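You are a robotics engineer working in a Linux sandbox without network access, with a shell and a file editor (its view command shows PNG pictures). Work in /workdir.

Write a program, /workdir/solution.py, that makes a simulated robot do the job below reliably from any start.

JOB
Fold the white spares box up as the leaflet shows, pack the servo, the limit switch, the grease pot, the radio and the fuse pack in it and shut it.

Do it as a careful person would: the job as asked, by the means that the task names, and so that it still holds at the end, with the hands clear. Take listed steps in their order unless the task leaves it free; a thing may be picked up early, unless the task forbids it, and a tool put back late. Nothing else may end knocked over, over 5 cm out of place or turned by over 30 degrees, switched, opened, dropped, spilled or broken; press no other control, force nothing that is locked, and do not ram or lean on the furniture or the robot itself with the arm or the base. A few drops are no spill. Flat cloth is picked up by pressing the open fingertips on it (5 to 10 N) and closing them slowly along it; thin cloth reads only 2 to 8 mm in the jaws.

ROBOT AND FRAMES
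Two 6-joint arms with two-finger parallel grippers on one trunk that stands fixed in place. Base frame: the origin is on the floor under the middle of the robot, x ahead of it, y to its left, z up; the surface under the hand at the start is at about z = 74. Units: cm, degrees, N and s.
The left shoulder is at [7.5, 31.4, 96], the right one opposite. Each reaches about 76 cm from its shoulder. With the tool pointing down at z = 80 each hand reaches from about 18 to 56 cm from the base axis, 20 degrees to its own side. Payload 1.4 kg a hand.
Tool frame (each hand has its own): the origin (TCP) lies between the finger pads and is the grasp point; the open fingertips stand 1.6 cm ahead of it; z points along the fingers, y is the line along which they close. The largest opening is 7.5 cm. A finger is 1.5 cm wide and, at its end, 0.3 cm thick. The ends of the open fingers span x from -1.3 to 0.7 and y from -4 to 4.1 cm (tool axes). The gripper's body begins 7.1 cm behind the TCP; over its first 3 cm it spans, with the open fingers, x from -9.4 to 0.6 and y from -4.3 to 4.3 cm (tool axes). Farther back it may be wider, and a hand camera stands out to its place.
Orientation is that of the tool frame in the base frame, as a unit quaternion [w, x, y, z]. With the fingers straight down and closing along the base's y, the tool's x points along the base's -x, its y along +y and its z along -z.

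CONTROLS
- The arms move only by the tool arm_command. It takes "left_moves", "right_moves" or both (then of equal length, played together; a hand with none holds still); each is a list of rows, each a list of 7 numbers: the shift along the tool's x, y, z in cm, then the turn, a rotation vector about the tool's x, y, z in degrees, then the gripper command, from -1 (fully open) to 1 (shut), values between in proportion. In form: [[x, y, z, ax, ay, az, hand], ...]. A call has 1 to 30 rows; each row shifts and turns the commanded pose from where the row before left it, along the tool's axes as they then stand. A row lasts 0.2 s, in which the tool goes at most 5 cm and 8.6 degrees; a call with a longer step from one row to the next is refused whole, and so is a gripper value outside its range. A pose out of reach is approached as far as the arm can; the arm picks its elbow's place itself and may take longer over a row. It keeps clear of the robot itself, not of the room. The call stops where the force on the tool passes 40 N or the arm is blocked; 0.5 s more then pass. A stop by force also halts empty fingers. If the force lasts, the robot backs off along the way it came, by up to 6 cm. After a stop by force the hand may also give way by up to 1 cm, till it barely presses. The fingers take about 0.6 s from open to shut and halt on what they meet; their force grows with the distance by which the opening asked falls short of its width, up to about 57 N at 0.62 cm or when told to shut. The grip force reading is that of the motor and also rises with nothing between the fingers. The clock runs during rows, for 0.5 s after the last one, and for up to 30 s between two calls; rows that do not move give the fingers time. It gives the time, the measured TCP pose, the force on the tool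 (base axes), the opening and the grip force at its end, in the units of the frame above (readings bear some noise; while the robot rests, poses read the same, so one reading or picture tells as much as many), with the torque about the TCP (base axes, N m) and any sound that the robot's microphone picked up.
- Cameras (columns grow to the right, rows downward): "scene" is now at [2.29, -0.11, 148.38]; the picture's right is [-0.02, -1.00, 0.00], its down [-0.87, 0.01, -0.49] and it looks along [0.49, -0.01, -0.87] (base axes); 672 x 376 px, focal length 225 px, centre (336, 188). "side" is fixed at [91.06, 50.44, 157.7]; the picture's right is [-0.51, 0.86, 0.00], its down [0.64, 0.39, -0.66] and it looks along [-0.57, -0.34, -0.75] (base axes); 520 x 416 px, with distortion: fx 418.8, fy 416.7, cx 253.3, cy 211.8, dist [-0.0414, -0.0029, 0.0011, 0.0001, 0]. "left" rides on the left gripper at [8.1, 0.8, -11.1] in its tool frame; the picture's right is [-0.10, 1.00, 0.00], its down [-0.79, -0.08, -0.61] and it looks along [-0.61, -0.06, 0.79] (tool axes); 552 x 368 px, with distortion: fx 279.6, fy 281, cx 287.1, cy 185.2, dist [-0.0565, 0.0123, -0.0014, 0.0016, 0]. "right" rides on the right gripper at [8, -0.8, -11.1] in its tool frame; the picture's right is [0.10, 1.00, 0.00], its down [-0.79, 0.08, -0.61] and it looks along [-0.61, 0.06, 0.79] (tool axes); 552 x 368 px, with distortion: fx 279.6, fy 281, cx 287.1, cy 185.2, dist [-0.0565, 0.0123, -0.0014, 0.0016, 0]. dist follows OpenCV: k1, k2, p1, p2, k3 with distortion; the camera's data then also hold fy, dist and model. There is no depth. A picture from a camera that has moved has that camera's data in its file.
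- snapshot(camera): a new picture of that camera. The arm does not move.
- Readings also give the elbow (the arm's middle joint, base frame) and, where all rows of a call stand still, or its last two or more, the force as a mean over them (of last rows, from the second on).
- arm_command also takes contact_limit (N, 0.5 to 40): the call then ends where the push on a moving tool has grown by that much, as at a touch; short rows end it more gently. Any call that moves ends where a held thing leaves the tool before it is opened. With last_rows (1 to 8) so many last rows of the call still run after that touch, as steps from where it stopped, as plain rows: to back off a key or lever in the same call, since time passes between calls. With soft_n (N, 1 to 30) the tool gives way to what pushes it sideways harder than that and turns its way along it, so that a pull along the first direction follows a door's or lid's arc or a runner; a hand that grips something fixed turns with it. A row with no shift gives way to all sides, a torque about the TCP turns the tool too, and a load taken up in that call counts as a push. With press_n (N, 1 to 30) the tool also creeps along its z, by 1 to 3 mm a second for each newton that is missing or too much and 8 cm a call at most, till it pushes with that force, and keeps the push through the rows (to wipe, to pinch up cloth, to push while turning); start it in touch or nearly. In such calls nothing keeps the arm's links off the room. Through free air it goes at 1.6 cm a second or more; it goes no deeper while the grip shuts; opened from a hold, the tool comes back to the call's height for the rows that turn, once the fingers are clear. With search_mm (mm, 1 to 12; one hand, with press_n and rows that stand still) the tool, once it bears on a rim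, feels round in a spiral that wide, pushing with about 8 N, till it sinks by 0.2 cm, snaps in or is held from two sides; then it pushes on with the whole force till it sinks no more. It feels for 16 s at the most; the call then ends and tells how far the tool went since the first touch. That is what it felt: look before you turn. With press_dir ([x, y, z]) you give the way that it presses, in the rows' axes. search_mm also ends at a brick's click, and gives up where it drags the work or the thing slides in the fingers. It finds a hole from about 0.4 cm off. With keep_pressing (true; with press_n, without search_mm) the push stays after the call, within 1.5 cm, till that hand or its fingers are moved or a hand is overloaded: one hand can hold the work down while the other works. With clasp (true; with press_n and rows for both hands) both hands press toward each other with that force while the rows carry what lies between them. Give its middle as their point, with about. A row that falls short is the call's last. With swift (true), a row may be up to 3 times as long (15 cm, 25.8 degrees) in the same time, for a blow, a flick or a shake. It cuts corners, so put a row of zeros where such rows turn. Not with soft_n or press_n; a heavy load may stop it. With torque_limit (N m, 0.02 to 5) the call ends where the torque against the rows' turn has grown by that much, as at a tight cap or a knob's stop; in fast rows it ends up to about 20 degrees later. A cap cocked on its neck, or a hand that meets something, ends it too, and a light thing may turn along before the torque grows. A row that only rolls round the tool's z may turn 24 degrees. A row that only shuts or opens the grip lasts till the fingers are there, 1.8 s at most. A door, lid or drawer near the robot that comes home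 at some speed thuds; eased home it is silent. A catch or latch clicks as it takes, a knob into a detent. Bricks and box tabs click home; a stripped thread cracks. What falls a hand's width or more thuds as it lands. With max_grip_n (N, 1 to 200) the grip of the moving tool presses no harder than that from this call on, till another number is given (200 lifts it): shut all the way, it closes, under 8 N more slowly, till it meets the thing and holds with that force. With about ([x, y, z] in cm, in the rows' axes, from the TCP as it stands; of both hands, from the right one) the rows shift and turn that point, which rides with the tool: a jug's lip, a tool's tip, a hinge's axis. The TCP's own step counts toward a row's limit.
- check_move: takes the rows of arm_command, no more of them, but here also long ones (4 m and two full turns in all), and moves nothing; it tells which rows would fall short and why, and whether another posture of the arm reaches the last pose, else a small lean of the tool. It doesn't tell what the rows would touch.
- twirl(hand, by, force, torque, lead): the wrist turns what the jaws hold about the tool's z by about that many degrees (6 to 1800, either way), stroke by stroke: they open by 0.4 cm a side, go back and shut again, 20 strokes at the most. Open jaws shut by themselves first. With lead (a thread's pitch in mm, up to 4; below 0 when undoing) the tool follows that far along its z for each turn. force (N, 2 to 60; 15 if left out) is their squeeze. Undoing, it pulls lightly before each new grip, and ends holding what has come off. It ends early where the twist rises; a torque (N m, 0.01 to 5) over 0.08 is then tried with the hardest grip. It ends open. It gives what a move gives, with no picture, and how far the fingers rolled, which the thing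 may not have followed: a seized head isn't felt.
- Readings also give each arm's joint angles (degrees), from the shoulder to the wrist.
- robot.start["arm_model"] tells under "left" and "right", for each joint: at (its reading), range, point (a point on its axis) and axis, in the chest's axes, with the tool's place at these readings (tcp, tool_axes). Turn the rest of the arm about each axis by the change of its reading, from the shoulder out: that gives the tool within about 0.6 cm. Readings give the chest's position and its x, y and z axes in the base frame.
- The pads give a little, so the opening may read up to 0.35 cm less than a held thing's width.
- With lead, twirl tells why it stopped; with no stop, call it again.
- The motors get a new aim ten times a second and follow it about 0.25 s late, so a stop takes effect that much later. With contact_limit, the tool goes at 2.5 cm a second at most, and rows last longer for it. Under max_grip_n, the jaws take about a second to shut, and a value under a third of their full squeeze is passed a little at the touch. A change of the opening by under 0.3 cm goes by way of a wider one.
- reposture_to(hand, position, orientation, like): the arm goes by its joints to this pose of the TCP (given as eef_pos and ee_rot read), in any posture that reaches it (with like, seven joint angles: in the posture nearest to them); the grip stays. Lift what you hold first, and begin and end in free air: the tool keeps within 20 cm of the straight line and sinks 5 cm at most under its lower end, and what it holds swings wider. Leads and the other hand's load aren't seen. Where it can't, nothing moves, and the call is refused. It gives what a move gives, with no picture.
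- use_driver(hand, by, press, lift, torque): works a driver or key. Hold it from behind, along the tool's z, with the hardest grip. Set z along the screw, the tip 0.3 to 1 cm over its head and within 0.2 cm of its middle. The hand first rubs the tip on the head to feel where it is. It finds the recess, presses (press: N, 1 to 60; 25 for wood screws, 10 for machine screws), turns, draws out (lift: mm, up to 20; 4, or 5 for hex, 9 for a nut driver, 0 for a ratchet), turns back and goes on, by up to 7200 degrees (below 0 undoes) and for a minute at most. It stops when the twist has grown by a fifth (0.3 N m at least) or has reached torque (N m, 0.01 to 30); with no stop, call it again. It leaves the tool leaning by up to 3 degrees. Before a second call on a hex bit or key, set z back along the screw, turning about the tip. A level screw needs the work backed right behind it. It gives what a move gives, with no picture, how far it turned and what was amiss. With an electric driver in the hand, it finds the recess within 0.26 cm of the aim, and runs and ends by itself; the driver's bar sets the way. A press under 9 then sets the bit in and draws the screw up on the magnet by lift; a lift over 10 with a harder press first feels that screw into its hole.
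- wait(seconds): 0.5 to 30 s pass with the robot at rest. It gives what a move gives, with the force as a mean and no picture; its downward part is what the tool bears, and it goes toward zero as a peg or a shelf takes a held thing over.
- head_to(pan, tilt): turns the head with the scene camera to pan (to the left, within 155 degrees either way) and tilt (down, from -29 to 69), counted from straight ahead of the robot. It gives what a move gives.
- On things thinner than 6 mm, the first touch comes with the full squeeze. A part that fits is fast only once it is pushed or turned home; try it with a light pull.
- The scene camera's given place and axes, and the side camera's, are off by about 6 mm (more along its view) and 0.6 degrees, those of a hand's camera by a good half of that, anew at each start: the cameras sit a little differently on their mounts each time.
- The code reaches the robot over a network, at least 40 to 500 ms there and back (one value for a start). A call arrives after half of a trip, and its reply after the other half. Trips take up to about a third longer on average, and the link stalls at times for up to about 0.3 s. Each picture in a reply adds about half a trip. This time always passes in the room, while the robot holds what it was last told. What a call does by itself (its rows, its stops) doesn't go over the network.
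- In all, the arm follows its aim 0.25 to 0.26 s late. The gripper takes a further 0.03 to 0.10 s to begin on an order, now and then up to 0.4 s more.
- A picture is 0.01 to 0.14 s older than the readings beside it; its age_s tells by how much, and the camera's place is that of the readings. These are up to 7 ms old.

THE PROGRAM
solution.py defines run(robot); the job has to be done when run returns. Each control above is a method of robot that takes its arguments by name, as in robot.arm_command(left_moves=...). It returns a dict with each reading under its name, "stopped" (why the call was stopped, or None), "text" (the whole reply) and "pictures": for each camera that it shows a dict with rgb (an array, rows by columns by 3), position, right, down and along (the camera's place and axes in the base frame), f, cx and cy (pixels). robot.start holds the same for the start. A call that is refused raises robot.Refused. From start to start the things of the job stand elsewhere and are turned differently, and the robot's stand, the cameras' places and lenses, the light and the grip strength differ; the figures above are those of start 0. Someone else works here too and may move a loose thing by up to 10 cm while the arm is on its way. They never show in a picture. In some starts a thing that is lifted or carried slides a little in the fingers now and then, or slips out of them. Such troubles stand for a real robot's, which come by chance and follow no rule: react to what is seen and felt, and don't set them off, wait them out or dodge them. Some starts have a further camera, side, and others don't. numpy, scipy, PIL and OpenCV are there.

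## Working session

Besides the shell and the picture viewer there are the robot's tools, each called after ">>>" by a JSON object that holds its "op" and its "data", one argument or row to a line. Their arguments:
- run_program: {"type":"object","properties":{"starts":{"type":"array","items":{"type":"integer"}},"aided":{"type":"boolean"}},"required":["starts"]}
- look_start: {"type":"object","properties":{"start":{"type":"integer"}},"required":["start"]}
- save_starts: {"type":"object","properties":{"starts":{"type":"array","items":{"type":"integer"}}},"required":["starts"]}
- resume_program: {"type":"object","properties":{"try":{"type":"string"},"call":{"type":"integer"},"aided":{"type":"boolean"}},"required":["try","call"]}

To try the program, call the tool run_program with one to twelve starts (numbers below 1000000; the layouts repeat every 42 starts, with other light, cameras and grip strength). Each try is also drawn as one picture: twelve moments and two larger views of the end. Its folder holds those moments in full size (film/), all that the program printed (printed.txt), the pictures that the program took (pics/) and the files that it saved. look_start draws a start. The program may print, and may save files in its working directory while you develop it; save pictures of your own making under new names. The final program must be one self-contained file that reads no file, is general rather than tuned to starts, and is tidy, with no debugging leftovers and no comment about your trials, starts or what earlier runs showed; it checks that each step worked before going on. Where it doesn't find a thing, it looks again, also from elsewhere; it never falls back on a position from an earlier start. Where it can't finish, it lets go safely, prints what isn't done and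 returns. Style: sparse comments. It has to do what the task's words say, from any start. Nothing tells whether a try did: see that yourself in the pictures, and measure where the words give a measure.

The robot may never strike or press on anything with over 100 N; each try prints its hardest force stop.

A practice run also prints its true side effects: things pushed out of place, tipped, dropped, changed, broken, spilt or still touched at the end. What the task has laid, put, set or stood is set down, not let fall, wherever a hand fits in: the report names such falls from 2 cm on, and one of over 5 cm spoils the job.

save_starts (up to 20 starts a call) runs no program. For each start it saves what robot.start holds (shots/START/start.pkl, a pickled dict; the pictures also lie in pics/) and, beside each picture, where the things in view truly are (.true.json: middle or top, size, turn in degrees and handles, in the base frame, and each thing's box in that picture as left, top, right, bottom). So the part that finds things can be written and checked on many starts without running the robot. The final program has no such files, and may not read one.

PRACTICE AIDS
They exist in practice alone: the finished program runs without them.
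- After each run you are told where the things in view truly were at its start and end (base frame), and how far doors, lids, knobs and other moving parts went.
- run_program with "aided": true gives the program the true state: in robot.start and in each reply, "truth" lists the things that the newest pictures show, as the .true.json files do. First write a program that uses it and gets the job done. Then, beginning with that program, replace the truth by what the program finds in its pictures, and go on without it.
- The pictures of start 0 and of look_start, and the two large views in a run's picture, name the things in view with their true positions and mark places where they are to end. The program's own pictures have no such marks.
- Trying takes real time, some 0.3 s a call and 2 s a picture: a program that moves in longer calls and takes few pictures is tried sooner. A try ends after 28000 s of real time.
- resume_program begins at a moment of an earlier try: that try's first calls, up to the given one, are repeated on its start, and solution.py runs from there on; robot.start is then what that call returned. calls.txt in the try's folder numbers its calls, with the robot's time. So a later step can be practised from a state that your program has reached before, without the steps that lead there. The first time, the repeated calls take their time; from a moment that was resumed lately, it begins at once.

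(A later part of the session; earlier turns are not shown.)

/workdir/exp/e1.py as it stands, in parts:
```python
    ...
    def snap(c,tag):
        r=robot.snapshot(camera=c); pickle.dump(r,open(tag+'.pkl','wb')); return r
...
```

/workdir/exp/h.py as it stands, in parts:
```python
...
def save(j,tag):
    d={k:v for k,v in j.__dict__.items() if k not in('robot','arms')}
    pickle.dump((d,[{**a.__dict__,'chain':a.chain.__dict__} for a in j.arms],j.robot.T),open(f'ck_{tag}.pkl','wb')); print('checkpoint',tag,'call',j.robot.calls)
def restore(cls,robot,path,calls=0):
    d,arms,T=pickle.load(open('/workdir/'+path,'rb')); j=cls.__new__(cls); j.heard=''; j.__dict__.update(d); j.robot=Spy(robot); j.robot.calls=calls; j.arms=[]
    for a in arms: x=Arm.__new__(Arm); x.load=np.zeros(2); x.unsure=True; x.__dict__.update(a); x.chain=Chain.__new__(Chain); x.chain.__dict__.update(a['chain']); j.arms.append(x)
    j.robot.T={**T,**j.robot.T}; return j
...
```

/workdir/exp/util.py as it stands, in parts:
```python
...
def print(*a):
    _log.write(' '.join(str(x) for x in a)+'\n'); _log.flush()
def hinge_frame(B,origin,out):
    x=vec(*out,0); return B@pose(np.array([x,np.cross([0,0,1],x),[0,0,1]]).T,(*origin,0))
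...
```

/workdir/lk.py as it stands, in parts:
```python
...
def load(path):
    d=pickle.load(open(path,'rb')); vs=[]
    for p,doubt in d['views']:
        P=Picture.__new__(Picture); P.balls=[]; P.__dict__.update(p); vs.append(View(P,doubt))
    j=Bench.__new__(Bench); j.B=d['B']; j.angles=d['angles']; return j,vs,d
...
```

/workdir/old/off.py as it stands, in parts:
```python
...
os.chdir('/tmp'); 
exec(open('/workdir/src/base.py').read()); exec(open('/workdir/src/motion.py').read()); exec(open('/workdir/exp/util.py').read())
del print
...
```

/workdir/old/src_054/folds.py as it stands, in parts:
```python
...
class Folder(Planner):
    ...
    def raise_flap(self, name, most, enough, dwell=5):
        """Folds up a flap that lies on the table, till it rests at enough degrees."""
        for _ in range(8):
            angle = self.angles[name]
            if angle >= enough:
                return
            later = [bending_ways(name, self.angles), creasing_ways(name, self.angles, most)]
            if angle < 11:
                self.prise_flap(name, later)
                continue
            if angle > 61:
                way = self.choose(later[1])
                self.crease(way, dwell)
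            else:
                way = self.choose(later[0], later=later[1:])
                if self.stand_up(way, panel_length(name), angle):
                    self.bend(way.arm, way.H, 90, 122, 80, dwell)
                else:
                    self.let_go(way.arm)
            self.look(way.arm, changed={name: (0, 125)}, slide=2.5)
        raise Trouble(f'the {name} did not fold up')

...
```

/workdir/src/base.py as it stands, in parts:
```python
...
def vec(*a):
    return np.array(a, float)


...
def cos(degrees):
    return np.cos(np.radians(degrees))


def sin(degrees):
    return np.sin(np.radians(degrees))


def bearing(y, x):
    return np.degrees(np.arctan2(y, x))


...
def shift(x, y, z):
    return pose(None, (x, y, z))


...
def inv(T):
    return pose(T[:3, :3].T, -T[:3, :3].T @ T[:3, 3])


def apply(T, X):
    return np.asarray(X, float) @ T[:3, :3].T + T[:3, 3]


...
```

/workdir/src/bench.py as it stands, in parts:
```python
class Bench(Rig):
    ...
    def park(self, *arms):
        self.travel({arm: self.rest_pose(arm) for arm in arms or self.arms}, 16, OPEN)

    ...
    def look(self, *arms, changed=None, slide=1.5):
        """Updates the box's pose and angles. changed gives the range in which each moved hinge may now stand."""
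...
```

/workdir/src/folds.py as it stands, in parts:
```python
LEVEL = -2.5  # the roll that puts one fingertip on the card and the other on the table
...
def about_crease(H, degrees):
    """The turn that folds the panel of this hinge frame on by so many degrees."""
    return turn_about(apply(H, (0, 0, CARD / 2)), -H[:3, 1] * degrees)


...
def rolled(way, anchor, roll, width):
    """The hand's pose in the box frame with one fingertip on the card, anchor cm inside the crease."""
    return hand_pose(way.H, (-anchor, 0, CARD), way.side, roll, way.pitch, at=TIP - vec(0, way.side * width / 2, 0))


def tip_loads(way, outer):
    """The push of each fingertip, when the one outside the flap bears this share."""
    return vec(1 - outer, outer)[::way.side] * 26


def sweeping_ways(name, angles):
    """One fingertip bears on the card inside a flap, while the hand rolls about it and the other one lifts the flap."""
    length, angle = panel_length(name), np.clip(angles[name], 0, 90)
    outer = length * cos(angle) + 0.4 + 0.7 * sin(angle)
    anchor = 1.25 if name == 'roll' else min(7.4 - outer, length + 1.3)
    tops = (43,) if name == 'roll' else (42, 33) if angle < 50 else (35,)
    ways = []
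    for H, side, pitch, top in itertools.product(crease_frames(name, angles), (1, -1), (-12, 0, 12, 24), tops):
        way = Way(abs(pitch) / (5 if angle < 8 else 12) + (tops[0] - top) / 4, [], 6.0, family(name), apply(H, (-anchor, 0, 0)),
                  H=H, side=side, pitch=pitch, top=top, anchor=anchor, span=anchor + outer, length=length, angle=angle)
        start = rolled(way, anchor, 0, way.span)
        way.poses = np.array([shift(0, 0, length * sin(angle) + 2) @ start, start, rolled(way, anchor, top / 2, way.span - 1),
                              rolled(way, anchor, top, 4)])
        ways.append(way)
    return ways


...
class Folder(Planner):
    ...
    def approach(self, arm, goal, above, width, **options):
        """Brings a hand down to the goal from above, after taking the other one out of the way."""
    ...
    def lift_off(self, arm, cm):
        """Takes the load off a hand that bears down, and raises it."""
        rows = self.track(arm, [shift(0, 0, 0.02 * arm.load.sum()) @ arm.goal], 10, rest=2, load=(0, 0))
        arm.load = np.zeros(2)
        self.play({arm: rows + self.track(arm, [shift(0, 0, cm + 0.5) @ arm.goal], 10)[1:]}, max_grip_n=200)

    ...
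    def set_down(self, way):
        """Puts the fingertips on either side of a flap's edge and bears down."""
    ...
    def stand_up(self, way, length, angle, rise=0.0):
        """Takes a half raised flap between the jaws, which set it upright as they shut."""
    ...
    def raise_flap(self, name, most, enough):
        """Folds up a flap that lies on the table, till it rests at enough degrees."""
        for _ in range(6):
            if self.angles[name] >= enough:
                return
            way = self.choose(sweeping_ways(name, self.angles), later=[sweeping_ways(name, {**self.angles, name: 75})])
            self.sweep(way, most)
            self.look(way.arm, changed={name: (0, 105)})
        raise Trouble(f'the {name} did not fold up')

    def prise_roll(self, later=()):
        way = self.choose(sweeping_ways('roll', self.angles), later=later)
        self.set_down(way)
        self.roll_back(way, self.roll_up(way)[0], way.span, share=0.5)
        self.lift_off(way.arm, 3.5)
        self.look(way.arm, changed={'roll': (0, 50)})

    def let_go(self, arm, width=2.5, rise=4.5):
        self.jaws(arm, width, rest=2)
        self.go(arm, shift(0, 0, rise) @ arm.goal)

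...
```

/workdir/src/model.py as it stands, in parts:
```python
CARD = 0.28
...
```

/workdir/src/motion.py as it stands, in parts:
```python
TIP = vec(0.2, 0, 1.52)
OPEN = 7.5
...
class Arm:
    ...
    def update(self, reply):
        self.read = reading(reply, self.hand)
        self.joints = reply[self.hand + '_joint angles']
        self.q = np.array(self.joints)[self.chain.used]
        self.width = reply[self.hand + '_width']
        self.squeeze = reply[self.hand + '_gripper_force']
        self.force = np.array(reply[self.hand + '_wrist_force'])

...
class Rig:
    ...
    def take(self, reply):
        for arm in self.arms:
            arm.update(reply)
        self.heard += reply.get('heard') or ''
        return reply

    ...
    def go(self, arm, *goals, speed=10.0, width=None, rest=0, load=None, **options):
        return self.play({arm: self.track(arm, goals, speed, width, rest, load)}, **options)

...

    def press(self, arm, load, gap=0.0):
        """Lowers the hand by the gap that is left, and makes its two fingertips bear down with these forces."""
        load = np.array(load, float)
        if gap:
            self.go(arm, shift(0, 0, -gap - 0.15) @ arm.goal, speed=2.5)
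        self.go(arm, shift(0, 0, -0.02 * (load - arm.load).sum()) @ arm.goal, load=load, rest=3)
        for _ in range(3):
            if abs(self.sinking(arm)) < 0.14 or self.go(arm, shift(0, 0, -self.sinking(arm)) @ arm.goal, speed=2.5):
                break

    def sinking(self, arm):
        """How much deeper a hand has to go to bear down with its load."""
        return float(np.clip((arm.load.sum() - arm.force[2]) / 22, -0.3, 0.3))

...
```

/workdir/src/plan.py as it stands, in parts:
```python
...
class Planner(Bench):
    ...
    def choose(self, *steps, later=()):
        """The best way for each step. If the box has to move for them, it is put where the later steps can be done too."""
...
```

```bash
cd /workdir && ./lg runs/054_start13; ./lg runs/053_start13; ls runs/054_start13 runs/053_start13; head -60 runs/055_start0/trace.txt | tail -22; sed -n 40,110p runs/055_start0/trace.txt | cut -c1-130
```

```text
runs/054_start13
[519 858s] look   B=(40.3,1.4,-26.2) true(41.1,1.3,-27) share 0.54
89.6 77.9
[530 874s] look right  B=(37.0,1.4,-21.0) true(38.0,1.1,-22) share 0.65
[559 921s] look left wing+ B=(37.1,1.3,-20.7) true(37.8,1.1,-21) wing+=24/22 share 0.52
[569 938s] look left wing+ B=(34.4,2.4,-20.7) true(35.2,2.3,-21) wing+=27/24 share 0.62
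[580 956s] look left wing+ B=(31.9,3.3,-20.2) true(32.8,3.2,-21) wing+=31/29 share 0.63
[595 985s] look left wing+ B=(32.7,3.5,-20.7) true(33.7,3.3,-21) wing+=70/71 share 0.55
[617 1019s] look left wing+ B=(32.7,3.5,-20.0) true(33.5,3.3,-21) wing+=81/80 share 0.56
[640 1052s] look left wing+ B=(32.5,3.3,-19.5) true(33.4,3.2,-20) wing+=86/86 share 0.58
checkpoint wing+ call 640
[666 1092s] look left wing- B=(30.1,3.5,-20.6) true(33.4,3.2,-20) wing+=87/86 wing-=56/22 share 0.51
[676 1107s] look left wing- B=(30.3,3.4,-22.2) true(33.6,2.8,-22) wing+=87/86 wing-=60/18 share 0.54
[686 1121s] look left wing- B=(30.4,3.3,-23.3) true(33.6,2.8,-22) wing+=87/86 wing-=51/18 share 0.52
[696 1135s] look left wing- B=(30.6,3.0,-25.1) true(33.7,2.5,-24) wing+=87/86 wing-=52/17 share 0.53
[707 1150s] look left wing- B=(30.8,3.0,-26.5) true(33.9,2.4,-26) wing+=88/86 wing-=53/17 share 0.56
[720 1173s] look left wing- B=(31.1,3.4,-26.7) true(34.0,2.2,-27) wing+=88/86 wing-=70/17 share 0.45
[742 1212s] look left wing- B=(31.2,2.9,-27.9) true(34.1,2.2,-28) wing+=87/86 wing-=60/18 share 0.47
STOP Trouble the box was not made out
runs/053_start13
   tuck 83,31,68,88,80/1/4.97/2 [-1.56 -4.59  5.  ] 0
   tuck 84,31,68,88,80/1/4.80/2 [-1.67 -4.51  4.93] 0
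   tuck 85,31,68,90,80/1/4.64/1 [-1.77 -4.52  4.76] 0
   tuck 87,27,75,92,81/2/4.36/2 [-1.81 -4.52  4.54] 0
   tuck 86,29,77,90,81/0/4.17/2 [-1.71 -4.49  4.36] 0
   tuck 88,31,78,90,82/1/3.91/2 [-1.71 -4.48  4.3 ] 0
   tuck 90,31,84,92,82/1/3.38/4 [-1.64 -4.5   4.16] 0
   tuck 88,33,90,89,83/0/3.19/2 [-1.43 -4.48  3.9 ] 0
   tuck 88,34,95,89,84/2/2.89/5 [-1.32 -4.58  3.61] 0
   !! 502 stopped in row 1 (right hand): the held thing left the tool; the commanded pose is now the measured one []
   tuck 88,35,99,89,84/4/2.72/2 [-1.24 -4.56  3.47] 0
   tuck 89,38,105,89,85/6/2.32/12 [-1.06 -4.71  3.13] 0
   tuck 89,45,110,90,86/4/1.94/6 [-0.9  -4.78  2.78] 0
   tuck 90,50,113,90,87/7/1.57/7 [-0.71 -4.78  2.7 ] 0
   !! 506 stopped in row 2 (right hand): the held thing left the tool; the commanded pose is now the measured one []
   tuck 90,52,116,90,88/2/1.45/2 [-0.56 -4.8   2.65] 0
   tuck 90,53,120,90,88/3/1.15/0 [-0.48 -4.74  2.68] 0
   shut 90,56,121,90,88/11/0.95/0 [-0.26 -4.69  3.35]
   ♪ 512 ['heard: click, click']
   pressed 90,80,101,90,88/11/0.94/26 [-0.08 -4.92  2.31] click, click time: 846.0
left_eef_pos: [47.81, 13.77, 75.96]
left_ee_rot: [-0.008, 0.251, 0.961, -0.113]
left_wrist_force: [0.6, -0.2, 0.3]
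left_mean force: [0.76, 0.0, 0.5]
left_wrist_torque: [0.02, 0.03, 0.01]
left_width: 0.0
left_gripper_force: 35.8
left_joint angles: [17.6, 62.5, 0.0, 61.0, 56.8, 77.0, -11.7
   !! off right ((2.2119365579727615), (1.9039053866737725))
[518 858s] look   B=(40.3,1.4,-26.1) true(41.1,1.3,-27) share 0.59
checkpoint front call 518
   slid [36.34  1.42] -20.085376262270866 [36.29  1.35] -20.292129678447136
[528 871s] look left  B=(36.4,1.3,-20.1) true(37.3,1.3,-21) share 0.50
   pinch |1,0,-0/15/5.02/27/-1.49 8,0,-0/13/4.96/26/-1.50/-0.0 15,0,-0/12/4.92/29/-1.56/-0.0 23,0,-0/9/4.86/29/-1.62/-0.1 30,0,-0/13/4.80/28/-1.67/-0.2 10,0,-0/0/5.41/24/-1.41 |10,0,-0/9/4.94/25/-1.46 16,0,-0/8/4.90/26/-1.48/0.0 23,0,-0/8/4.82/28/-1.50/0.0 30,0,-0/9/4.74/28/-1.60/0.0 36,0,-0/9/4.66/29/-1.69/-0.1 44,0,-0/8/4.61/2
[553 912s] look left wing+ B=(36.3,1.4,-20.1) true(37.2,1.3,-21) wing+=24/21 share 0.48
[563 925s] look left wing+ B=(33.5,2.4,-19.3) true(34.2,2.4,-20) wing+=24/23 share 0.53
[572 938s] look left wing+ B=(31.0,3.4,-18.9) true(31.9,3.3,-19) wing+=28/26 share 0.59
   bent 122,0,-0/52/0.18/9
   !! 580 None left hand out of reach, approached as far as the arm can: row 1 (row 1: the arm can't take that pose from this posture; short by 0.0 cm and 4.0 degrees)
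[583 960s] look left wing+ B=(32.0,3.2,-17.5) true(33.0,3.1,-18) wing+=71/71 share 0.56
   crease 57,0,-0/0/2.93/20
[607 998s] look left wing+ B=(33.3,3.2,-22.1) true(34.2,3.0,-23) wing+=60/57 share 0.57
[617 1010s] look left wing+ B=(32.9,3.0,-20.1) true(33.8,2.8,-21) wing+=56/56 share 0.58
[626 1022s] look left wing+ B=(32.4,2.5,-17.3) true(33.3,2.4,-18) wing+=55/55 share 0.54
[635 1034s] look left wing+ B=(31.6,2.0,-14.1) true(32.5,1.9,-15) wing+=54/54 share 0.57
STOP Trouble the wing+ did not fold up
runs/053_start13:
calls.txt
ck_front.pkl
data.pkl
film.png
log.txt
look_518.pkl
look_528.pkl
look_553.pkl
look_563.pkl
look_572.pkl
look_583.pkl
look_607.pkl
look_617.pkl
look_626.pkl
look_635.pkl
printed.txt
solution.py

runs/054_start13:
calls.txt
ck_wing+.pkl
film.png
log.txt
look_519.pkl
look_530.pkl
look_559.pkl
look_569.pkl
look_580.pkl
look_595.pkl
look_617.pkl
look_640.pkl
look_666.pkl
look_676.pkl
look_686.pkl
look_696.pkl
look_707.pkl
look_720.pkl
look_742.pkl
look_753.pkl
printed.txt
solution.py
trace.txt
56 roll_to<roll_up        11 |l p1.4,0.1,-0.54 e-0.3,0.1,-0.4 w6.29 g15 F2,-2,23 
57 roll_to<roll_up        18 |l p1.1,0.1,-0.31 e-0.5,0.1,-0.4 w6.24 g12 F3,-3,26 
58 roll_to<roll_up        27 |l p1.0,0.1,0.01 e-0.5,0.1,-0.4 w6.18 g8 F3,-1,28 
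59 roll_to<roll_up        35 |l p0.9,0.1,0.39 e-0.5,0.1,-0.4 w5.82 g13 F2,-1,27 
60 roll_to<roll_up        42 |l p0.7,0.1,0.62 e-0.4,0.1,-0.4 w5.51 g11 F0,1,29 
61 roll_to<roll_up        41 |l p0.9,-0.2,0.90 e0.0,-0.2,-0.5 w4.50 g6 F-1,3,23 
62 roll_to<roll_up        48 |l p0.4,-0.0,0.95 e0.4,-0.0,-0.1 w4.50 g12 F1,3,27 
63 roll_to<roll_back      16 |l p2.5,0.0,-0.45 e0.7,0.0,-0.3 w6.72 g0 F4,-3,23 
64 roll_to<roll_up        16 |l p1.5,-0.1,-0.54 e-0.0,-0.1,-0.3 w4.79 g0 F3,-4,24 
65 roll_to<roll_up        22 |l p1.1,-0.1,-0.29 e0.3,-0.1,-0.3 w4.49 g15 F4,-1,25 
66 roll_to<roll_up        29 |l p1.0,-0.1,-0.03 e0.4,-0.1,-0.3 w4.49 g15 F4,-1,26 
67 roll_to<roll_up        35 |l p0.9,-0.1,0.23 e0.3,-0.1,-0.2 w4.48 g15 F2,1,28 
68 roll_to<roll_up        42 |l p0.8,-0.1,0.45 e0.3,-0.1,-0.3 w4.47 g13 F2,1,27 
69 roll_to<roll_up        48 |l p0.6,-0.1,0.70 e0.2,-0.1,-0.3 w4.47 g12 F2,1,26 
70 roll_to<roll_up        54 |l p0.5,-0.1,0.92 e0.2,-0.1,-0.3 w4.44 g11 F2,1,27 
71 roll_to<roll_back      20 |l p2.5,-0.1,-0.42 e0.7,-0.1,-0.2 w6.67 g0 F0,-1,24 
72 roll_to<roll_up        19 |l p1.4,-0.0,-0.56 e0.0,-0.0,-0.3 w4.73 g0 F1,-2,25 
73 roll_to<roll_up        27 |l p1.1,-0.1,-0.28 e0.3,-0.1,-0.3 w4.43 g14 F4,-1,26 
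74 roll_to<roll_up        33 |l p1.0,-0.1,-0.04 e0.4,-0.1,-0.3 w4.36 g13 F3,-1,25 
75 roll_to<roll_up        39 |l p0.8,-0.1,0.21 e0.3,-0.1,-0.2 w4.37 g12 F4,0,27 
76 roll_to<roll_up        46 |l p0.7,-0.1,0.46 e0.3,-0.1,-0.2 w4.38 g11 F3,-0,26 
77 roll_to<roll_up        52 |l p0.5,-0.1,0.63 e0.2,-0.1,-0.3 w4.33 g10 F2,1,29 
57 roll_to<roll_up        18 |l p1.1,0.1,-0.31 e-0.5,0.1,-0.4 w6.24 g12 F3,-3,26 
58 roll_to<roll_up        27 |l p1.0,0.1,0.01 e-0.5,0.1,-0.4 w6.18 g8 F3,-1,28 
59 roll_to<roll_up        35 |l p0.9,0.1,0.39 e-0.5,0.1,-0.4 w5.82 g13 F2,-1,27 
60 roll_to<roll_up        42 |l p0.7,0.1,0.62 e-0.4,0.1,-0.4 w5.51 g11 F0,1,29 
61 roll_to<roll_up        41 |l p0.9,-0.2,0.90 e0.0,-0.2,-0.5 w4.50 g6 F-1,3,23 
62 roll_to<roll_up        48 |l p0.4,-0.0,0.95 e0.4,-0.0,-0.1 w4.50 g12 F1,3,27 
63 roll_to<roll_back      16 |l p2.5,0.0,-0.45 e0.7,0.0,-0.3 w6.72 g0 F4,-3,23 
64 roll_to<roll_up        16 |l p1.5,-0.1,-0.54 e-0.0,-0.1,-0.3 w4.79 g0 F3,-4,24 
65 roll_to<roll_up        22 |l p1.1,-0.1,-0.29 e0.3,-0.1,-0.3 w4.49 g15 F4,-1,25 
66 roll_to<roll_up        29 |l p1.0,-0.1,-0.03 e0.4,-0.1,-0.3 w4.49 g15 F4,-1,26 
67 roll_to<roll_up        35 |l p0.9,-0.1,0.23 e0.3,-0.1,-0.2 w4.48 g15 F2,1,28 
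68 roll_to<roll_up        42 |l p0.8,-0.1,0.45 e0.3,-0.1,-0.3 w4.47 g13 F2,1,27 
69 roll_to<roll_up        48 |l p0.6,-0.1,0.70 e0.2,-0.1,-0.3 w4.47 g12 F2,1,26 
70 roll_to<roll_up        54 |l p0.5,-0.1,0.92 e0.2,-0.1,-0.3 w4.44 g11 F2,1,27 
71 roll_to<roll_back      20 |l p2.5,-0.1,-0.42 e0.7,-0.1,-0.2 w6.67 g0 F0,-1,24 
72 roll_to<roll_up        19 |l p1.4,-0.0,-0.56 e0.0,-0.0,-0.3 w4.73 g0 F1,-2,25 
73 roll_to<roll_up        27 |l p1.1,-0.1,-0.28 e0.3,-0.1,-0.3 w4.43 g14 F4,-1,26 
74 roll_to<roll_up        33 |l p1.0,-0.1,-0.04 e0.4,-0.1,-0.3 w4.36 g13 F3,-1,25 
75 roll_to<roll_up        39 |l p0.8,-0.1,0.21 e0.3,-0.1,-0.2 w4.37 g12 F4,0,27 
76 roll_to<roll_up        46 |l p0.7,-0.1,0.46 e0.3,-0.1,-0.2 w4.38 g11 F3,-0,26 
77 roll_to<roll_up        52 |l p0.5,-0.1,0.63 e0.2,-0.1,-0.3 w4.33 g10 F2,1,29 
78 roll_to<roll_up        58 |l p0.4,-0.1,0.87 e0.2,-0.1,-0.3 w4.36 g10 F1,3,27 
79 roll_to<roll_back      24 |l p2.6,-0.1,-0.38 e0.7,-0.1,-0.2 w6.72 g0 F2,-0,24 
80 lift_off<sweep         24 |l p2.2,-0.1,3.30 e0.4,-0.1,-0.6 w6.74 g0 F1,-0,-2 
83 travel<approach        24 |l p1.5,0.2,3.62 e-0.0,0.2,-0.1 w7.45 g0 F7,-5,-2 
84 approach<set_down      24 |l p1.6,0.1,0.78 e0.0,0.1,0.2 w7.45 g0 F-0,1,3 
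85 settle<approach        24 |l p1.6,0.0,0.53 e0.1,0.0,-0.0 w7.45 g0 F-7,7,2 
86 press<set_down         24 |l p1.7,-0.0,0.08 e0.1,-0.0,0.1 w7.45 g0 F-0,0,3 
87 press<set_down         24 |l p1.4,0.2,-0.61 e-0.1,0.2,-0.1 w7.44 g0 F2,-1,28 
88 roll_to<roll_up        24 |l p1.0,0.1,-0.62 e-0.2,0.1,-0.1 w6.23 g16 F4,-3,27 
89 roll_to<roll_up        34 |l p1.0,0.2,-0.29 e0.1,0.2,-0.2 w5.93 g10 F1,2,29 
90 roll_to<roll_up        44 |l p0.8,0.2,0.08 e0.1,0.2,-0.2 w5.77 g10 F0,1,28 
91 roll_to<roll_up        53 |l p0.6,0.1,0.39 e0.0,0.1,-0.2 w5.57 g11 F-0,3,28 
92 roll_to<roll_up        62 |l p0.3,0.2,0.66 e-0.0,0.2,-0.3 w5.34 g8 F1,0,29 
93 roll_to<roll_up        72 |l p0.1,0.1,0.88 e0.2,0.1,-0.2 w4.99 g8 F1,1,27 
94 roll_to<roll_up        80 |l p-0.2,0.2,1.07 e0.2,0.2,-0.2 w4.67 g7 F0,3,27 
95 roll_to<sweep          82 |l p-0.5,-0.0,1.16 e1.3,-0.0,0.6 w2.87 g17 F3,3,26 
96 roll_to<sweep          106 |l p-1.0,-0.3,0.71 e1.0,-0.3,0.2 w1.66 g1 F-1,2,5 STOP 
97 roll_to<sweep          106 |l p-1.5,-0.2,0.74 e0.5,-0.2,0.1 w1.51 g2 F3,-4,0 
98 sweep<raise_flap       106 |l p-1.6,-0.2,0.74 e0.5,-0.2,0.1 w1.51 g2 F4,-3,1 
99 roll_to<sweep          61 |l p0.6,-0.3,0.04 e0.4,-0.3,-0.2 w4.44 g0 F-3,4,5 
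100 lift_off<sweep         60 |l p0.2,-0.0,5.84 e-0.0,-0.0,-0.8 w4.45 g0 F0,-1,-3 
103 pin_aim<travel         60 |l p1.7,0.2,5.90 e-0.1,0.0,0.1 w4.45 g0 F1,-2,1 
104 travel<approach        60 |l p0.1,-6.0,6.22 e0.2,-0.0,0.2 w7.46 g0 F-7,9,0 
105 approach<set_down      60 |l p-0.0,-5.8,0.92 e0.0,0.2,0.3 w7.46 g0 F-1,-0,2 
106 settle<approach        60 |l p-0.0,-6.0,0.49 e0.0,0.0,-0.1 w7.46 g0 F-7,9,2 
107 press<set_down         60 |l p0.1,-6.1,-0.02 e0.1,-0.1,0.0 w7.46 g0 F-1,0,3 
108 press<set_down         60 |l p-0.1,-5.8,-0.62 e-0.1,0.2,-0.1 w7.43 g0 F4,-5,29 
109 roll_to<roll_up        64 |l p-0.9,-5.8,-0.62 e-0.4,0.2,-0.2 w5.55 g5 F-1,0,28 
110 roll_to<roll_up        84 |l p-1.7,-5.9,-0.36 e-0.4,0.1,-0.3 w4.48 g0 F2,-4,29 
111 roll_to<roll_up        86 |l p-1.6,-5.9,-0.06 e-0.2,0.1,-0.3 w4.75 g0 F3,-3,30 
112 roll_to<roll_up        93 |l p-1.8,-5.9,0.25 e-0.3,0.1,-0.4 w4.66 g0 F2,-1,28 
113 roll_to<roll_up        99 |l p-1.9,-5.9,0.37 e-0.3,0.1,-0.5 w4.54 g0 F0,3,29 
114 roll_to<roll_up        102 |l p-2.0,-5.9,0.74 e-0.2,0.1,-0.4 w4.62 g0 F-1,0,29 
115 roll_to<roll_up        112 |l p-2.3,-5.8,0.84 e-0.2,0.2,-0.6 w4.03 g0 F-0,1,29 
116 roll_to<sweep          117 |l p-2.4,-6.1,0.88 e0.6,-0.1,-0.4 w3.55 g0 F3,-1,19 
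117 roll_to<sweep          121 |l p-2.6,-6.1,0.65 e0.6,-0.1,-0.3 w3.19 g0 F2,3,25 
118 roll_to<sweep          126 |l p-2.8,-6.0,0.51 e0.6,0.0,-0.3 w2.81 g0 F4,0,23 
119 roll_to<sweep          132 |l p-2.7,-6.1,0.50 e0.7,-0.1,-0.2 w2.59 g0 F0,2,24 
120 sweep<raise_flap       132 |l p-2.8,-6.1,0.49 e0.7,-0.1,-0.2 w2.59 g0 F0,1,26 
121 roll_to<sweep          78 |l p-0.3,-5.8,-0.31 e0.4,0.2,-0.3 w6.36 g0 F1,-1,25 
122 lift_off<sweep         77 |l p-0.5,-6.1,5.60 e0.2,-0.1,-0.8 w6.39 g0 F1,-2,-4 
125 travel<approach        0 |l p1.8,-0.2,1.90 e0.2,-0.2,0.1 w7.37 g0 F-0,0,3 
126 approach<set_down      0 |l p1.7,-0.1,0.77 e0.1,-0.1,0.2 w7.37 g0 F-1,-0,3 
127 settle<approach        0 |l p1.7,-0.0,0.48 e0.0,-0.0,-0.1 w7.37 g0 F1,-4,3 
128 press<set_down         0 |l p1.6,0.0,0.12 e0.0,0.0,0.2 w7.37 g0 F1,-3,8 
129 press<set_down         0 |l p1.7,-0.1,0.03 e0.1,-0.1,0.2 w7.36 g0 F-1,2,21 
130 press<set_down         0 |l p1.8,-0.0,0.06 e0.1,-0.0,-0.0 w7.35 g0 F-2,4,14 
131 press<set_down         0 |l p1.7,-0.0,0.10 e0.1,-0.0,-0.2 w7.38 g0 F-1,5,10 
132 set_down<sweep         1 |l p1.4,-0.1,0.14 e0.3,-0.1,-0.2 w6.42 g7 F5,-3,9 
133 press<set_down         0 |l p1.6,-0.3,-0.11 e0.6,-0.3,-0.1 w6.42 g7 F4,2,25 
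```

```bash
cd /workdir && sed -n '/    def set_down/,/    def stand_up/p' runs/055_start0/solution.py; sed -n 42,56p runs/055_start0/trace.txt | cut -c1-130; echo; sed -n 40,75p runs/056_start39/trace.txt | cut -c1-130; for s in 0 7 13 22 33 39; do grep -E 'pass|look|!!' runs/056_start$s/log.txt | cut -c1-120 | head -8; echo; done
```

```text
    def set_down(self, way):
        """Puts the fingertips on either side of a flap's edge and bears down with the inner one."""
        arm, flat = way.arm, way.angle < 8
        start = self.B @ rolled(way, way.anchor, LEVEL, way.span)
        self.approach(arm, shift(0, 0, 0.45) @ start, way.length * sin(way.angle) + 1.2, way.span)
        if flat:
            self.press(arm, (4.5, 4.5), 0.45)
            self.go(arm, (arm.goal @ shift(0, -0.55 * way.side, 0), way.span - 1.1), rest=3, max_grip_n=20)
        self.press(arm, self.bearing_load(way), 0.45 * (not flat))
        if flat:
            way.anchor = min(way.anchor, arm.width - way.length)
        way.sunk = (self.B @ rolled(way, way.anchor, LEVEL, arm.width) - arm.goal)[2, 3]
        way.origin = self.anchor_of(way) - way.anchor

    def bearing_load(self, way, rolling=False):
        return (vec(0.6, 0.4) if way.angle < 8 and not rolling else vec(1, 0))[::way.side] * 26

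    def anchor_of(self, way):
        """How far inside the crease the inner fingertip reads."""
        return -apply(inv(self.B @ way.H) @ way.arm.now, TIP - vec(0, way.side * way.arm.width / 2, 0))[0]

    def roll_to(self, way, *steps, jaws=None, pull=0.0, **options):
        """Takes the hand through (roll, width) about its inner fingertip, and keeps that one's push up."""
        way.sunk += 0.7 * self.sinking(way.arm)
        goals = [(shift(0, 0, -way.sunk) @ self.B @ rolled(way, way.anchor + pull, roll, width), jaws or width)
                 for roll, width in steps]
        return self.go(way.arm, *goals, **options)

    def roll_up(self, way, most):
        """Rolls the hand while its jaws press on the flap's edge. Returns the roll, and the flap's angle beyond it."""
        arm, steep = way.arm, way.angle
        squeeze = 14 if way.angle < 8 else 11
        contact = way.anchor + way.length * cos(way.angle) + 0.14 * sin(way.angle)
        self.roll_to(way, (LEVEL, contact), jaws=max(contact - 1.2, way.anchor + 0.9), rest=3, max_grip_n=squeeze)
        for roll in np.linspace(LEVEL, most, int(np.ceil((most - LEVEL) / 6.5)) + 1)[1:]:
            inside = self.anchor_of(way) - way.origin
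            least = inside * cos(roll) + 0.9
            width = max(arm.width - (0.7 if steep > 42 else 0.15), least)
            stopped = self.roll_to(way, (roll, width), jaws=max(arm.width - 1.2, least), speed=2.5, load=self.bearing_load(way, True))
            if stopped or way.angle < 8 and steep < 30 and arm.squeeze < 1.5:
                return roll, 0
            steep = np.degrees(np.arccos(np.clip((arm.width - inside * cos(roll)) / way.length, -1, 1)))
        return roll, steep

    def roll_back(self, way, roll):
        way.angle = max(way.angle, 0.42 * (way.angle + roll * (1 + way.anchor / way.length)))
        span = min(way.anchor + way.length + 0.3, OPEN)
        self.roll_to(way, (roll, way.arm.width + 0.5), (roll / 2, span), (LEVEL, span), speed=7, rest=1, load=self.bearing_load(way))

    def sweep(self, way, most, dwell=5):
        """Works a flap up pass by pass, lays it over to most degrees and keeps it there. Returns how far it got."""
        arm = way.arm
        self.set_down(way)
        radius = min(0.75 * way.length, way.anchor * sin(35))
        for _ in range(4):
            roll, steep = self.roll_up(way, 24 if way.angle < 3 else np.degrees(np.arcsin(radius / way.anchor)))
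            print('pass', np.array([way.angle, roll, steep, way.anchor, self.anchor_of(way) - way.origin]))
            if steep > 48:
                break
            self.roll_back(way, roll)
        else:
            self.lift_off(arm, 3.5)
            return way.angle
        way.anchor = self.anchor_of(way) - way.origin
        radius = min(radius, way.anchor * sin(37))
        path = []
        for angle in np.arange(roll + 80, most + 10, 10).clip(0, most):
            turned = about_crease(np.eye(4), angle)
            tip, edge = (apply(turned, (r, 0, z))[[0, 2]] + (way.anchor, -CARD) for r, z in ((radius, 0), (way.length, CARD)))
            if edge @ tip < 0:
                break
            path.append((bearing(tip[1], tip[0]), np.linalg.norm(tip)))
            self.roll_to(way, path[-1], pull=0.7, speed=3, max_grip_n=40)
            reached = angle
        self.take(self.robot.wait(seconds=dwell))
        self.roll_to(way, *path[::-1], (0, way.anchor + 2.5), speed=5)
        self.lift_off(arm, way.length + 1)
        return reached

    def stand_up(self, way, length, angle, rise=0.0):
59 roll_to<roll_up        35 |l p0.9,0.1,0.39 e-0.5,0.1,-0.4 w5.82 g13 F2,-1,27 
60 roll_to<roll_up        42 |l p0.7,0.1,0.62 e-0.4,0.1,-0.4 w5.51 g11 F0,1,29 
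61 roll_to<roll_up        41 |l p0.9,-0.2,0.90 e0.0,-0.2,-0.5 w4.50 g6 F-1,3,23 
62 roll_to<roll_up        48 |l p0.4,-0.0,0.95 e0.4,-0.0,-0.1 w4.50 g12 F1,3,27 
63 roll_to<roll_back      16 |l p2.5,0.0,-0.45 e0.7,0.0,-0.3 w6.72 g0 F4,-3,23 
64 roll_to<roll_up        16 |l p1.5,-0.1,-0.54 e-0.0,-0.1,-0.3 w4.79 g0 F3,-4,24 
65 roll_to<roll_up        22 |l p1.1,-0.1,-0.29 e0.3,-0.1,-0.3 w4.49 g15 F4,-1,25 
66 roll_to<roll_up        29 |l p1.0,-0.1,-0.03 e0.4,-0.1,-0.3 w4.49 g15 F4,-1,26 
67 roll_to<roll_up        35 |l p0.9,-0.1,0.23 e0.3,-0.1,-0.2 w4.48 g15 F2,1,28 
68 roll_to<roll_up        42 |l p0.8,-0.1,0.45 e0.3,-0.1,-0.3 w4.47 g13 F2,1,27 
69 roll_to<roll_up        48 |l p0.6,-0.1,0.70 e0.2,-0.1,-0.3 w4.47 g12 F2,1,26 
70 roll_to<roll_up        54 |l p0.5,-0.1,0.92 e0.2,-0.1,-0.3 w4.44 g11 F2,1,27 
71 roll_to<roll_back      20 |l p2.5,-0.1,-0.42 e0.7,-0.1,-0.2 w6.67 g0 F0,-1,24 
72 roll_to<roll_up        19 |l p1.4,-0.0,-0.56 e0.0,-0.0,-0.3 w4.73 g0 F1,-2,25 
73 roll_to<roll_up        27 |l p1.1,-0.1,-0.28 e0.3,-0.1,-0.3 w4.43 g14 F4,-1,26 

57 roll_to<roll_up        1 |r p1.5,-6.5,-0.75 e0.4,-0.5,-0.4 w6.94 g13 F0,-4,28 
58 roll_to<roll_up        0 |r p0.9,-6.5,-0.12 e-0.1,-0.5,-0.5 w5.66 g0 F-2,-3,28 
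59 sweep<raise_flap       0 |r p0.9,-6.5,-0.16 e-0.1,-0.5,-0.6 w5.69 g0 F-3,-3,28 
60 roll_back<sweep        0 |r p1.5,-6.1,0.31 e0.3,-0.1,-0.0 w6.50 g0 F-3,-5,15 
61 lift_off<sweep         0 |r p1.6,-5.7,6.37 e0.4,0.3,-0.4 w6.52 g0 F1,1,-4 
64 travel<approach        0 |r p1.7,-6.2,2.19 e0.1,-0.2,0.3 w7.43 g0 F-3,-3,2 
65 approach<set_down      0 |r p1.7,-6.3,0.87 e0.1,-0.3,0.3 w7.43 g0 F-1,-0,3 
66 settle<approach        0 |r p1.8,-6.0,0.49 e0.1,-0.0,-0.1 w7.43 g0 F-8,-7,2 
67 press<set_down         0 |r p1.7,-6.0,0.11 e0.1,0.0,0.1 w7.43 g0 F-4,-5,3 
68 press<set_down         0 |r p1.3,-6.6,-1.10 e-0.3,-0.6,-0.5 w7.42 g0 F2,-1,29 
69 press<set_down         0 |r p1.4,-6.5,-1.03 e-0.2,-0.5,-0.6 w7.42 g0 F-2,-3,28 
70 roll_to<roll_up        0 |r p1.1,-6.5,-0.85 e0.0,-0.5,-0.5 w6.73 g14 F4,-2,28 
71 roll_to<roll_up        0 |r p0.7,-6.5,-0.31 e-0.3,-0.5,-0.7 w5.80 g0 F1,-2,28 
72 roll_back<sweep        0 |r p1.5,-6.5,-0.96 e-0.2,-0.5,-0.6 w7.46 g0 F4,-0,29 
73 roll_to<roll_up        0 |r p1.2,-6.4,-0.87 e0.2,-0.4,-0.6 w6.73 g12 F1,-5,29 
74 roll_to<roll_up        0 |r p0.9,-6.4,-0.16 e-0.0,-0.4,-0.6 w6.39 g0 F-1,-3,28 
75 roll_back<sweep        0 |r p1.6,-6.5,-0.98 e-0.1,-0.5,-0.6 w7.50 g0 F-3,-4,28 
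76 roll_to<roll_up        1 |r p1.2,-6.4,-0.84 e0.3,-0.4,-0.5 w6.73 g12 F1,-6,28 
77 roll_to<roll_up        0 |r p0.6,-6.4,-0.27 e-0.3,-0.4,-0.7 w5.40 g0 F-1,-2,29 
78 roll_back<sweep        0 |r p1.7,-6.5,-0.94 e0.0,-0.5,-0.5 w7.52 g0 F-3,-4,29 
79 roll_to<roll_up        1 |r p1.3,-6.4,-0.83 e0.3,-0.4,-0.5 w6.71 g14 F1,-6,27 
80 roll_to<roll_up        0 |r p0.7,-6.4,-0.27 e-0.3,-0.4,-0.6 w5.42 g0 F-0,-2,28 
81 sweep<raise_flap       0 |r p0.7,-6.4,-0.27 e-0.3,-0.4,-0.6 w5.42 g0 F-1,-3,28 
82 roll_back<sweep        0 |r p1.5,-6.1,0.26 e0.3,-0.1,-0.0 w6.51 g0 F-4,-5,18 
83 lift_off<sweep         0 |r p1.4,-6.0,6.21 e0.2,-0.0,-0.5 w6.52 g0 F1,2,-4 
86 travel<approach        0 |r p1.7,-6.3,2.37 e0.1,-0.3,0.5 w7.45 g0 F-0,-1,3 
87 approach<set_down      0 |r p1.7,-6.3,1.00 e0.1,-0.3,0.4 w7.45 g0 F-1,-0,2 
88 settle<approach        0 |r p1.6,-6.0,0.50 e0.0,-0.0,-0.1 w7.45 g0 F-7,-8,2 
89 press<set_down         0 |r p1.7,-6.1,0.09 e0.1,-0.1,0.1 w7.45 g0 F2,1,6 
90 press<set_down         0 |r p1.4,-6.6,-1.20 e-0.2,-0.6,-0.7 w7.45 g0 F-2,-2,31 
91 press<set_down         0 |r p1.4,-6.6,-1.11 e-0.2,-0.6,-0.8 w7.45 g0 F-1,-1,29 
92 roll_to<roll_up        0 |r p1.0,-6.5,-0.92 e-0.1,-0.5,-0.7 w6.69 g13 F-0,-4,28 
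93 roll_to<roll_up        0 |r p0.5,-6.5,-0.24 e-0.4,-0.5,-0.7 w5.71 g0 F0,-2,29 
94 roll_back<sweep        0 |r p1.5,-6.6,-0.98 e-0.2,-0.6,-0.7 w7.44 g0 F-4,-4,28 
95 roll_to<roll_up        0 |r p1.1,-6.4,-0.86 e0.2,-0.4,-0.6 w6.67 g13 F1,-4,28 
96 roll_to<roll_up        0 |r p0.6,-6.5,-0.36 e-0.3,-0.5,-0.8 w5.67 g0 F-3,-4,28 
   !! 45 stopped in row 2 (left hand): the force on the tool passed its limit at 40 N (the readings are from after the  
pass [ 0.   -2.5   2.5   2.08  1.65]
pass [ 0.   19.75 -6.29  2.08  2.04]
   !! 55 stopped in row 5 (left hand): the held thing left the tool; the commanded pose is now the measured one []
pass [ 0.   42.    2.59  2.08  1.46]
pass [15.21 42.   26.15  2.08  1.59]
[67 161r] look left side+ B=(36.4,9.7,17.7) true(37.3,9.7,17) side+=41/41 share 0.85
pass [41.29 42.   82.73  2.84  3.05]

pass [ 0.   19.75 -6.49  2.08  2.07]
pass [ 0.   19.75 -6.47  2.08  1.81]
pass [ 0.   42.   14.44  2.08  1.1 ]
pass [23.51 42.   32.16  2.08  1.  ]
[69 175r] look left side+ B=(45.7,2.7,22.5) true(45.2,2.8,23) side+=41/41 share 0.91
pass [41.45 42.   81.32  2.85  2.85]
[87 217r] look left side+ B=(45.8,2.6,22.2) true(45.4,2.8,22) side+=78/78 share 0.91
pass [ 0.   19.75 -6.63  2.08  2.22]

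pass [ 0.   19.75 -6.31  2.08  2.27]
pass [ 0.   42.   17.07  2.08  2.19]
pass [25.35 42.   40.68  2.08  1.37]
pass [41.88 42.   71.38  2.08  1.47]
[72 177r] look left side+ B=(40.8,1.7,18.0) true(41.7,1.6,18) side+=64/64 share 0.89
pass [64.24 35.   82.86  4.23  4.52]
[90 217r] look left side+ B=(40.9,1.7,18.1) true(41.8,1.6,18) side+=78/78 share 0.89
pass [ 0.   19.75 -6.38  2.08  2.17]

pass [ 0.   19.75 -6.4   2.08  2.13]
pass [ 0.   19.75 -6.45  2.08  2.  ]
   !! 58 stopped in row 5 (left hand): the held thing left the tool; the commanded pose is now the measured one []
pass [ 0.   42.    0.35  2.08  1.43]
pass [13.65 42.   23.8   2.08  1.47]
[70 174r] look left side+ B=(36.4,6.1,-2.9) true(36.5,5.2,-4) side+=25/23 share 0.87
   !! 77 stopped in row 1 (left hand): the force on the tool passed its limit at 40 N (the readings are from after the  
pass [25.26 -2.5   2.5   2.25  1.9 ]

pass [ 0.   15.25 -5.37  2.08  2.04]
pass [ 0.   24.12 -2.47  2.08  2.03]
pass [ 0.   33.   11.51  2.08  1.3 ]
pass [15.15 33.   18.13  2.08  1.19]
[71 172r] look left side+ B=(50.3,18.3,-179.7) true(50.7,18.7,-179) side+=30/33 share 0.94
[82 192r] look left  B=(45.4,18.4,-176.3) true(45.7,18.7,-176) side+=30/32 share 0.88
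pass [29.93 33.   51.31  2.39  1.56]
pass [43.02 33.   50.21  2.39  1.65]

pass [  0.     8.62 -11.12   2.08   2.09]
pass [  0.     8.62 -11.12   2.08   2.05]
pass [  0.     8.62 -11.12   2.08   2.03]
pass [  0.     8.62 -11.12   2.08   1.95]
[63 153r] look right side+ B=(44.7,5.8,-17.5) true(46.0,4.3,-20)  share 0.90
pass [ 1.31  8.62 -9.81  2.07  1.81]
pass [ 1.31  8.62 -9.81  2.07  1.86]
pass [ 1.31  8.62 -9.81  2.07  1.74]
```

```bash
cd /workdir && for s in 0 7 13 22 33 39; do grep -B3 -A1 'STOP' runs/056_start$s/trace.txt | cut -c1-110 | awk '/STOP/{ if ($0 ~ /press/) keep=1 } {buf=buf"\n"$0} /^--/{ if (keep) print buf; buf=""; keep=0 } END{ if (keep) print buf}' | head -24; done; grep -h 'press<' runs/056_start*/trace.txt | awk '{print $NF}' | awk -F, '{print $3}' | tr '\n' ' '
```

```text
174 approach<set_down      56 |l p0.4,-0.2,0.59 e0.2,-0.2,0.0 w7.41 g0 F-1,-0,2 
175 settle<approach        56 |l p0.1,-0.0,0.57 e-0.1,-0.0,0.0 w7.41 g0 F4,-2,3 
176 press<set_down         56 |l p0.2,-0.0,0.14 e0.0,-0.0,0.2 w7.41 g0 F4,-2,9 
177 press<set_down         56 |l p0.3,-0.1,0.05 e0.1,-0.1,0.6 w7.39 g0 F-1,-3,12 STOP 
178 press<set_down         56 |l p0.4,-0.2,0.18 e0.0,-0.0,-0.2 w7.41 g0 F-4,-1,-3 
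--
1 28 3 28 10 34 30 29 27 10 35 31 29 2 30 28 2 23 3 27 4 31 29 5 34 29 5 29 28 2 29 26 3 28 2 25 4 29 1 28 8 38 31 28 9 39 31 29 28 7 35 29 27 9 1 29 29 4 13 0 3 35 26 7 39 28 3 31 29 9  -3 2 28 2 29 1 28 3 28 6 30 28 3 29 28 6 31 29 3 31 29 4 30 29 28 5 28 6 30 28 4 29 7 34 29 4 34 29 28 
```

```bash
cd /workdir && cp -r src old/src_056 && python3 - <<'E'
import re
s=open('src/folds.py').read()
a=s.index('    def set_down(self, way):'); b=s.index('    def stand_up(self')
new='''    def set_down(self, way):
        """Puts the fingertips on either side of a flap's edge and bears down. Tells whether that went well."""
        arm, flat = way.arm, way.angle < 8
        start = self.B @ rolled(way, way.anchor, LEVEL, way.span)
        self.approach(arm, shift(0, 0, 0.45) @ start, way.length * sin(way.angle) + 1.2, way.span)
        if flat:
            self.press(arm, (4.5, 4.5), 0.45)
            self.go(arm, (arm.goal @ shift(0, -0.55 * way.side, 0), way.span - 1.2), rest=3, max_grip_n=20)
            way.anchor = np.clip(arm.width - way.length * cos(way.angle), way.anchor - 0.7, way.anchor)
        stopped = self.press(arm, tip_loads(way, 0.4 * flat), 0.45 * (not flat))
        way.sunk = way.level = (self.B @ rolled(way, way.anchor, LEVEL, arm.width) - arm.goal)[2, 3]
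        way.origin = 0.0
        way.origin = self.inside(way) - way.anchor
        return not stopped

    def inside(self, way):
        """How far inside the crease the inner fingertip stands."""
        return -apply(inv(self.B @ way.H) @ way.arm.now, TIP - vec(0, way.side * way.arm.width / 2, 0))[0] - way.origin

    def roll_to(self, way, roll, width, jaws=None, pull=0.3, **options):
        """Rolls the hand about its inner fingertip, and keeps that one's push up."""
        way.sunk += 0.7 * self.sinking(way.arm)
        way.roll = roll
        goal = shift(0, 0, -way.sunk) @ self.B @ rolled(way, way.anchor + pull, roll, width)
        options.setdefault('load', tip_loads(way, 0))
        return self.go(way.arm, goal, speed=2.5, width=jaws or width, **options)

    def prise(self, way):
        """Rolls the hand while its jaws pinch the edge of a flap that lies flat."""
        arm = way.arm
        jaws = arm.width - 1.2
        stopped = self.roll_to(way, LEVEL, arm.width - 0.1, jaws, 0, load=arm.load, rest=2, max_grip_n=14)
        for roll in np.linspace(LEVEL, way.top, int(way.top / 6) + 2)[1:]:
            if stopped or arm.squeeze < 1.5:
                break
            stopped = self.roll_to(way, roll, arm.width, jaws, 0.1, max_grip_n=14 if roll < 19 else 11)
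        return not stopped

    def roll_up(self, way, most):
        """Rolls the hand while its jaws press on a raised flap's edge; lays the flap over once the edge has slid up the pad."""
        arm = way.arm
        for roll in np.linspace(LEVEL, way.top, 5):
            steep = np.degrees(np.arcsin(min(sin(way.angle) + way.anchor / way.length * sin(roll - LEVEL), sin(79))))
            width = way.anchor * cos(roll) + way.length * cos(steep)
            jaws = max(width - 1.2, way.anchor * cos(roll) + 0.85)
            if self.roll_to(way, roll, width, jaws if roll == LEVEL or jaws < arm.opening - 0.32 else arm.opening,
                            rest=4 * (roll == LEVEL), max_grip_n=12 if steep > 52 else 8.5):
                return False
        inside = self.inside(way)
        if arm.width - inside * cos(roll) > way.length * cos(64) or inside < 2.6:
            return True
        radius = min(0.75 * way.length, inside * sin(way.top))
        for angle in np.arange(roll + 85, most + 12, 12).clip(0, most):
            turned = about_crease(np.eye(4), angle)
            tip, edge = (apply(turned, (r, 0, z))[[0, 2]] + (inside, -CARD) for r, z in ((radius, 0), (way.length, CARD)))
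            if edge @ tip < 0:
                break
            if self.roll_to(way, bearing(tip[1], tip[0]), np.linalg.norm(tip), pull=0.8, max_grip_n=30):
                return False
        return True

    def sweep(self, way, most):
        """Works a flap up as far as one placing of the hand allows, and keeps it there so that the fold sets."""
        arm = way.arm
        if self.set_down(way) and (self.prise(way) if way.angle < 8 else self.roll_up(way, most)):
            self.take(self.robot.wait(seconds=5))
            span = min(way.anchor + way.length + 0.3, OPEN)
            steps = ((way.roll, arm.width + 0.5, way.sunk - 0.1), (way.roll / 2, span, way.level - 0.15), (4, span, way.level - 0.3))
            self.go(arm, *[(shift(0, 0, -sunk) @ self.B @ rolled(way, way.anchor, r, w), w) for r, w, sunk in steps],
                    speed=7, load=arm.load / 2)
        else:
            self.jaws(arm, min(arm.width + 2, OPEN), max_grip_n=200)
        self.lift_off(arm, way.length + 1)

'''
s=s[:a]+new+s[b:]
a=s.index('    def prise_roll('); b=s.index('    def let_go(')
s=s[:a]+'''    def prise_roll(self, later=()):
        way = self.choose(sweeping_ways('roll', self.angles), later=later)
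        self.sweep(way, 0)
        self.look(way.arm, changed={'roll': (0, 50)})

'''+s[b:]
s=s.replace("tops = (43,) if name == 'roll' else (42, 33) if angle < 50 else (35,)","tops = (43,) if name == 'roll' else (29,) if angle < 8 else (42, 33) if angle < 50 else (35,)")
s=s.replace("for _ in range(6):\n            if self.angles[name] >= enough","for _ in range(8):\n            if self.angles[name] >= enough")
open('src/folds.py','w').write(s)
s=open('src/motion.py').read()
a=s.index('    def press(self'); b=s.index('    def sinking(')
s=s[:a]+'''    def press(self, arm, load, gap=0.0):
        """Lowers the hand by the gap that is left, and makes its two fingertips bear down with these forces."""
        stopped = gap and self.go(arm, shift(0, 0, -gap - 0.15) @ arm.goal, speed=2.5)
        deeper = 0.02 * (sum(load) - max(arm.load.sum(), arm.force[2]))
        stopped = stopped or self.go(arm, shift(0, 0, -deeper) @ arm.goal, load=np.array(load, float), rest=3)
        for _ in range(3):
            if stopped or abs(self.sinking(arm)) < 0.14:
                break
            stopped = self.go(arm, shift(0, 0, -self.sinking(arm)) @ arm.goal, speed=2.5)
        return stopped

'''+s[b:]
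open('src/motion.py','w').write(s)
E
cat > exp/e30.py <<'E'
@guarded
def run(robot):
    j=restore(Folder,robot,'runs/053_start13/ck_front.pkl',518); L,R=j.arms
    for a in j.arms: a.update(j.robot.last); a.busy=False
    j.angles.update({'front': 90, 'roll': 180, 'side+': 89, 'side-': 89, 'front ear+': 90, 'front ear-': 90})
    j.look(slide=2.5); print(j.robot.T['front'],j.robot.T['top'],time.ctime())
    if j.robot.T['top']<70: return
    for n in ['wing+','wing-','flap']:
        j.watch=(n,'lid','back'); j.frame=hinge_frame(n)
        try: j.raise_flap(n,160,86)
        except Trouble as e: print(e)
        save(j,n)
    j.park(); j.look(); snap(j,'side'); save(j,'flaps'); print(time.ctime())
E
./b2 exp/e30.py
```

```text
(no output)
```

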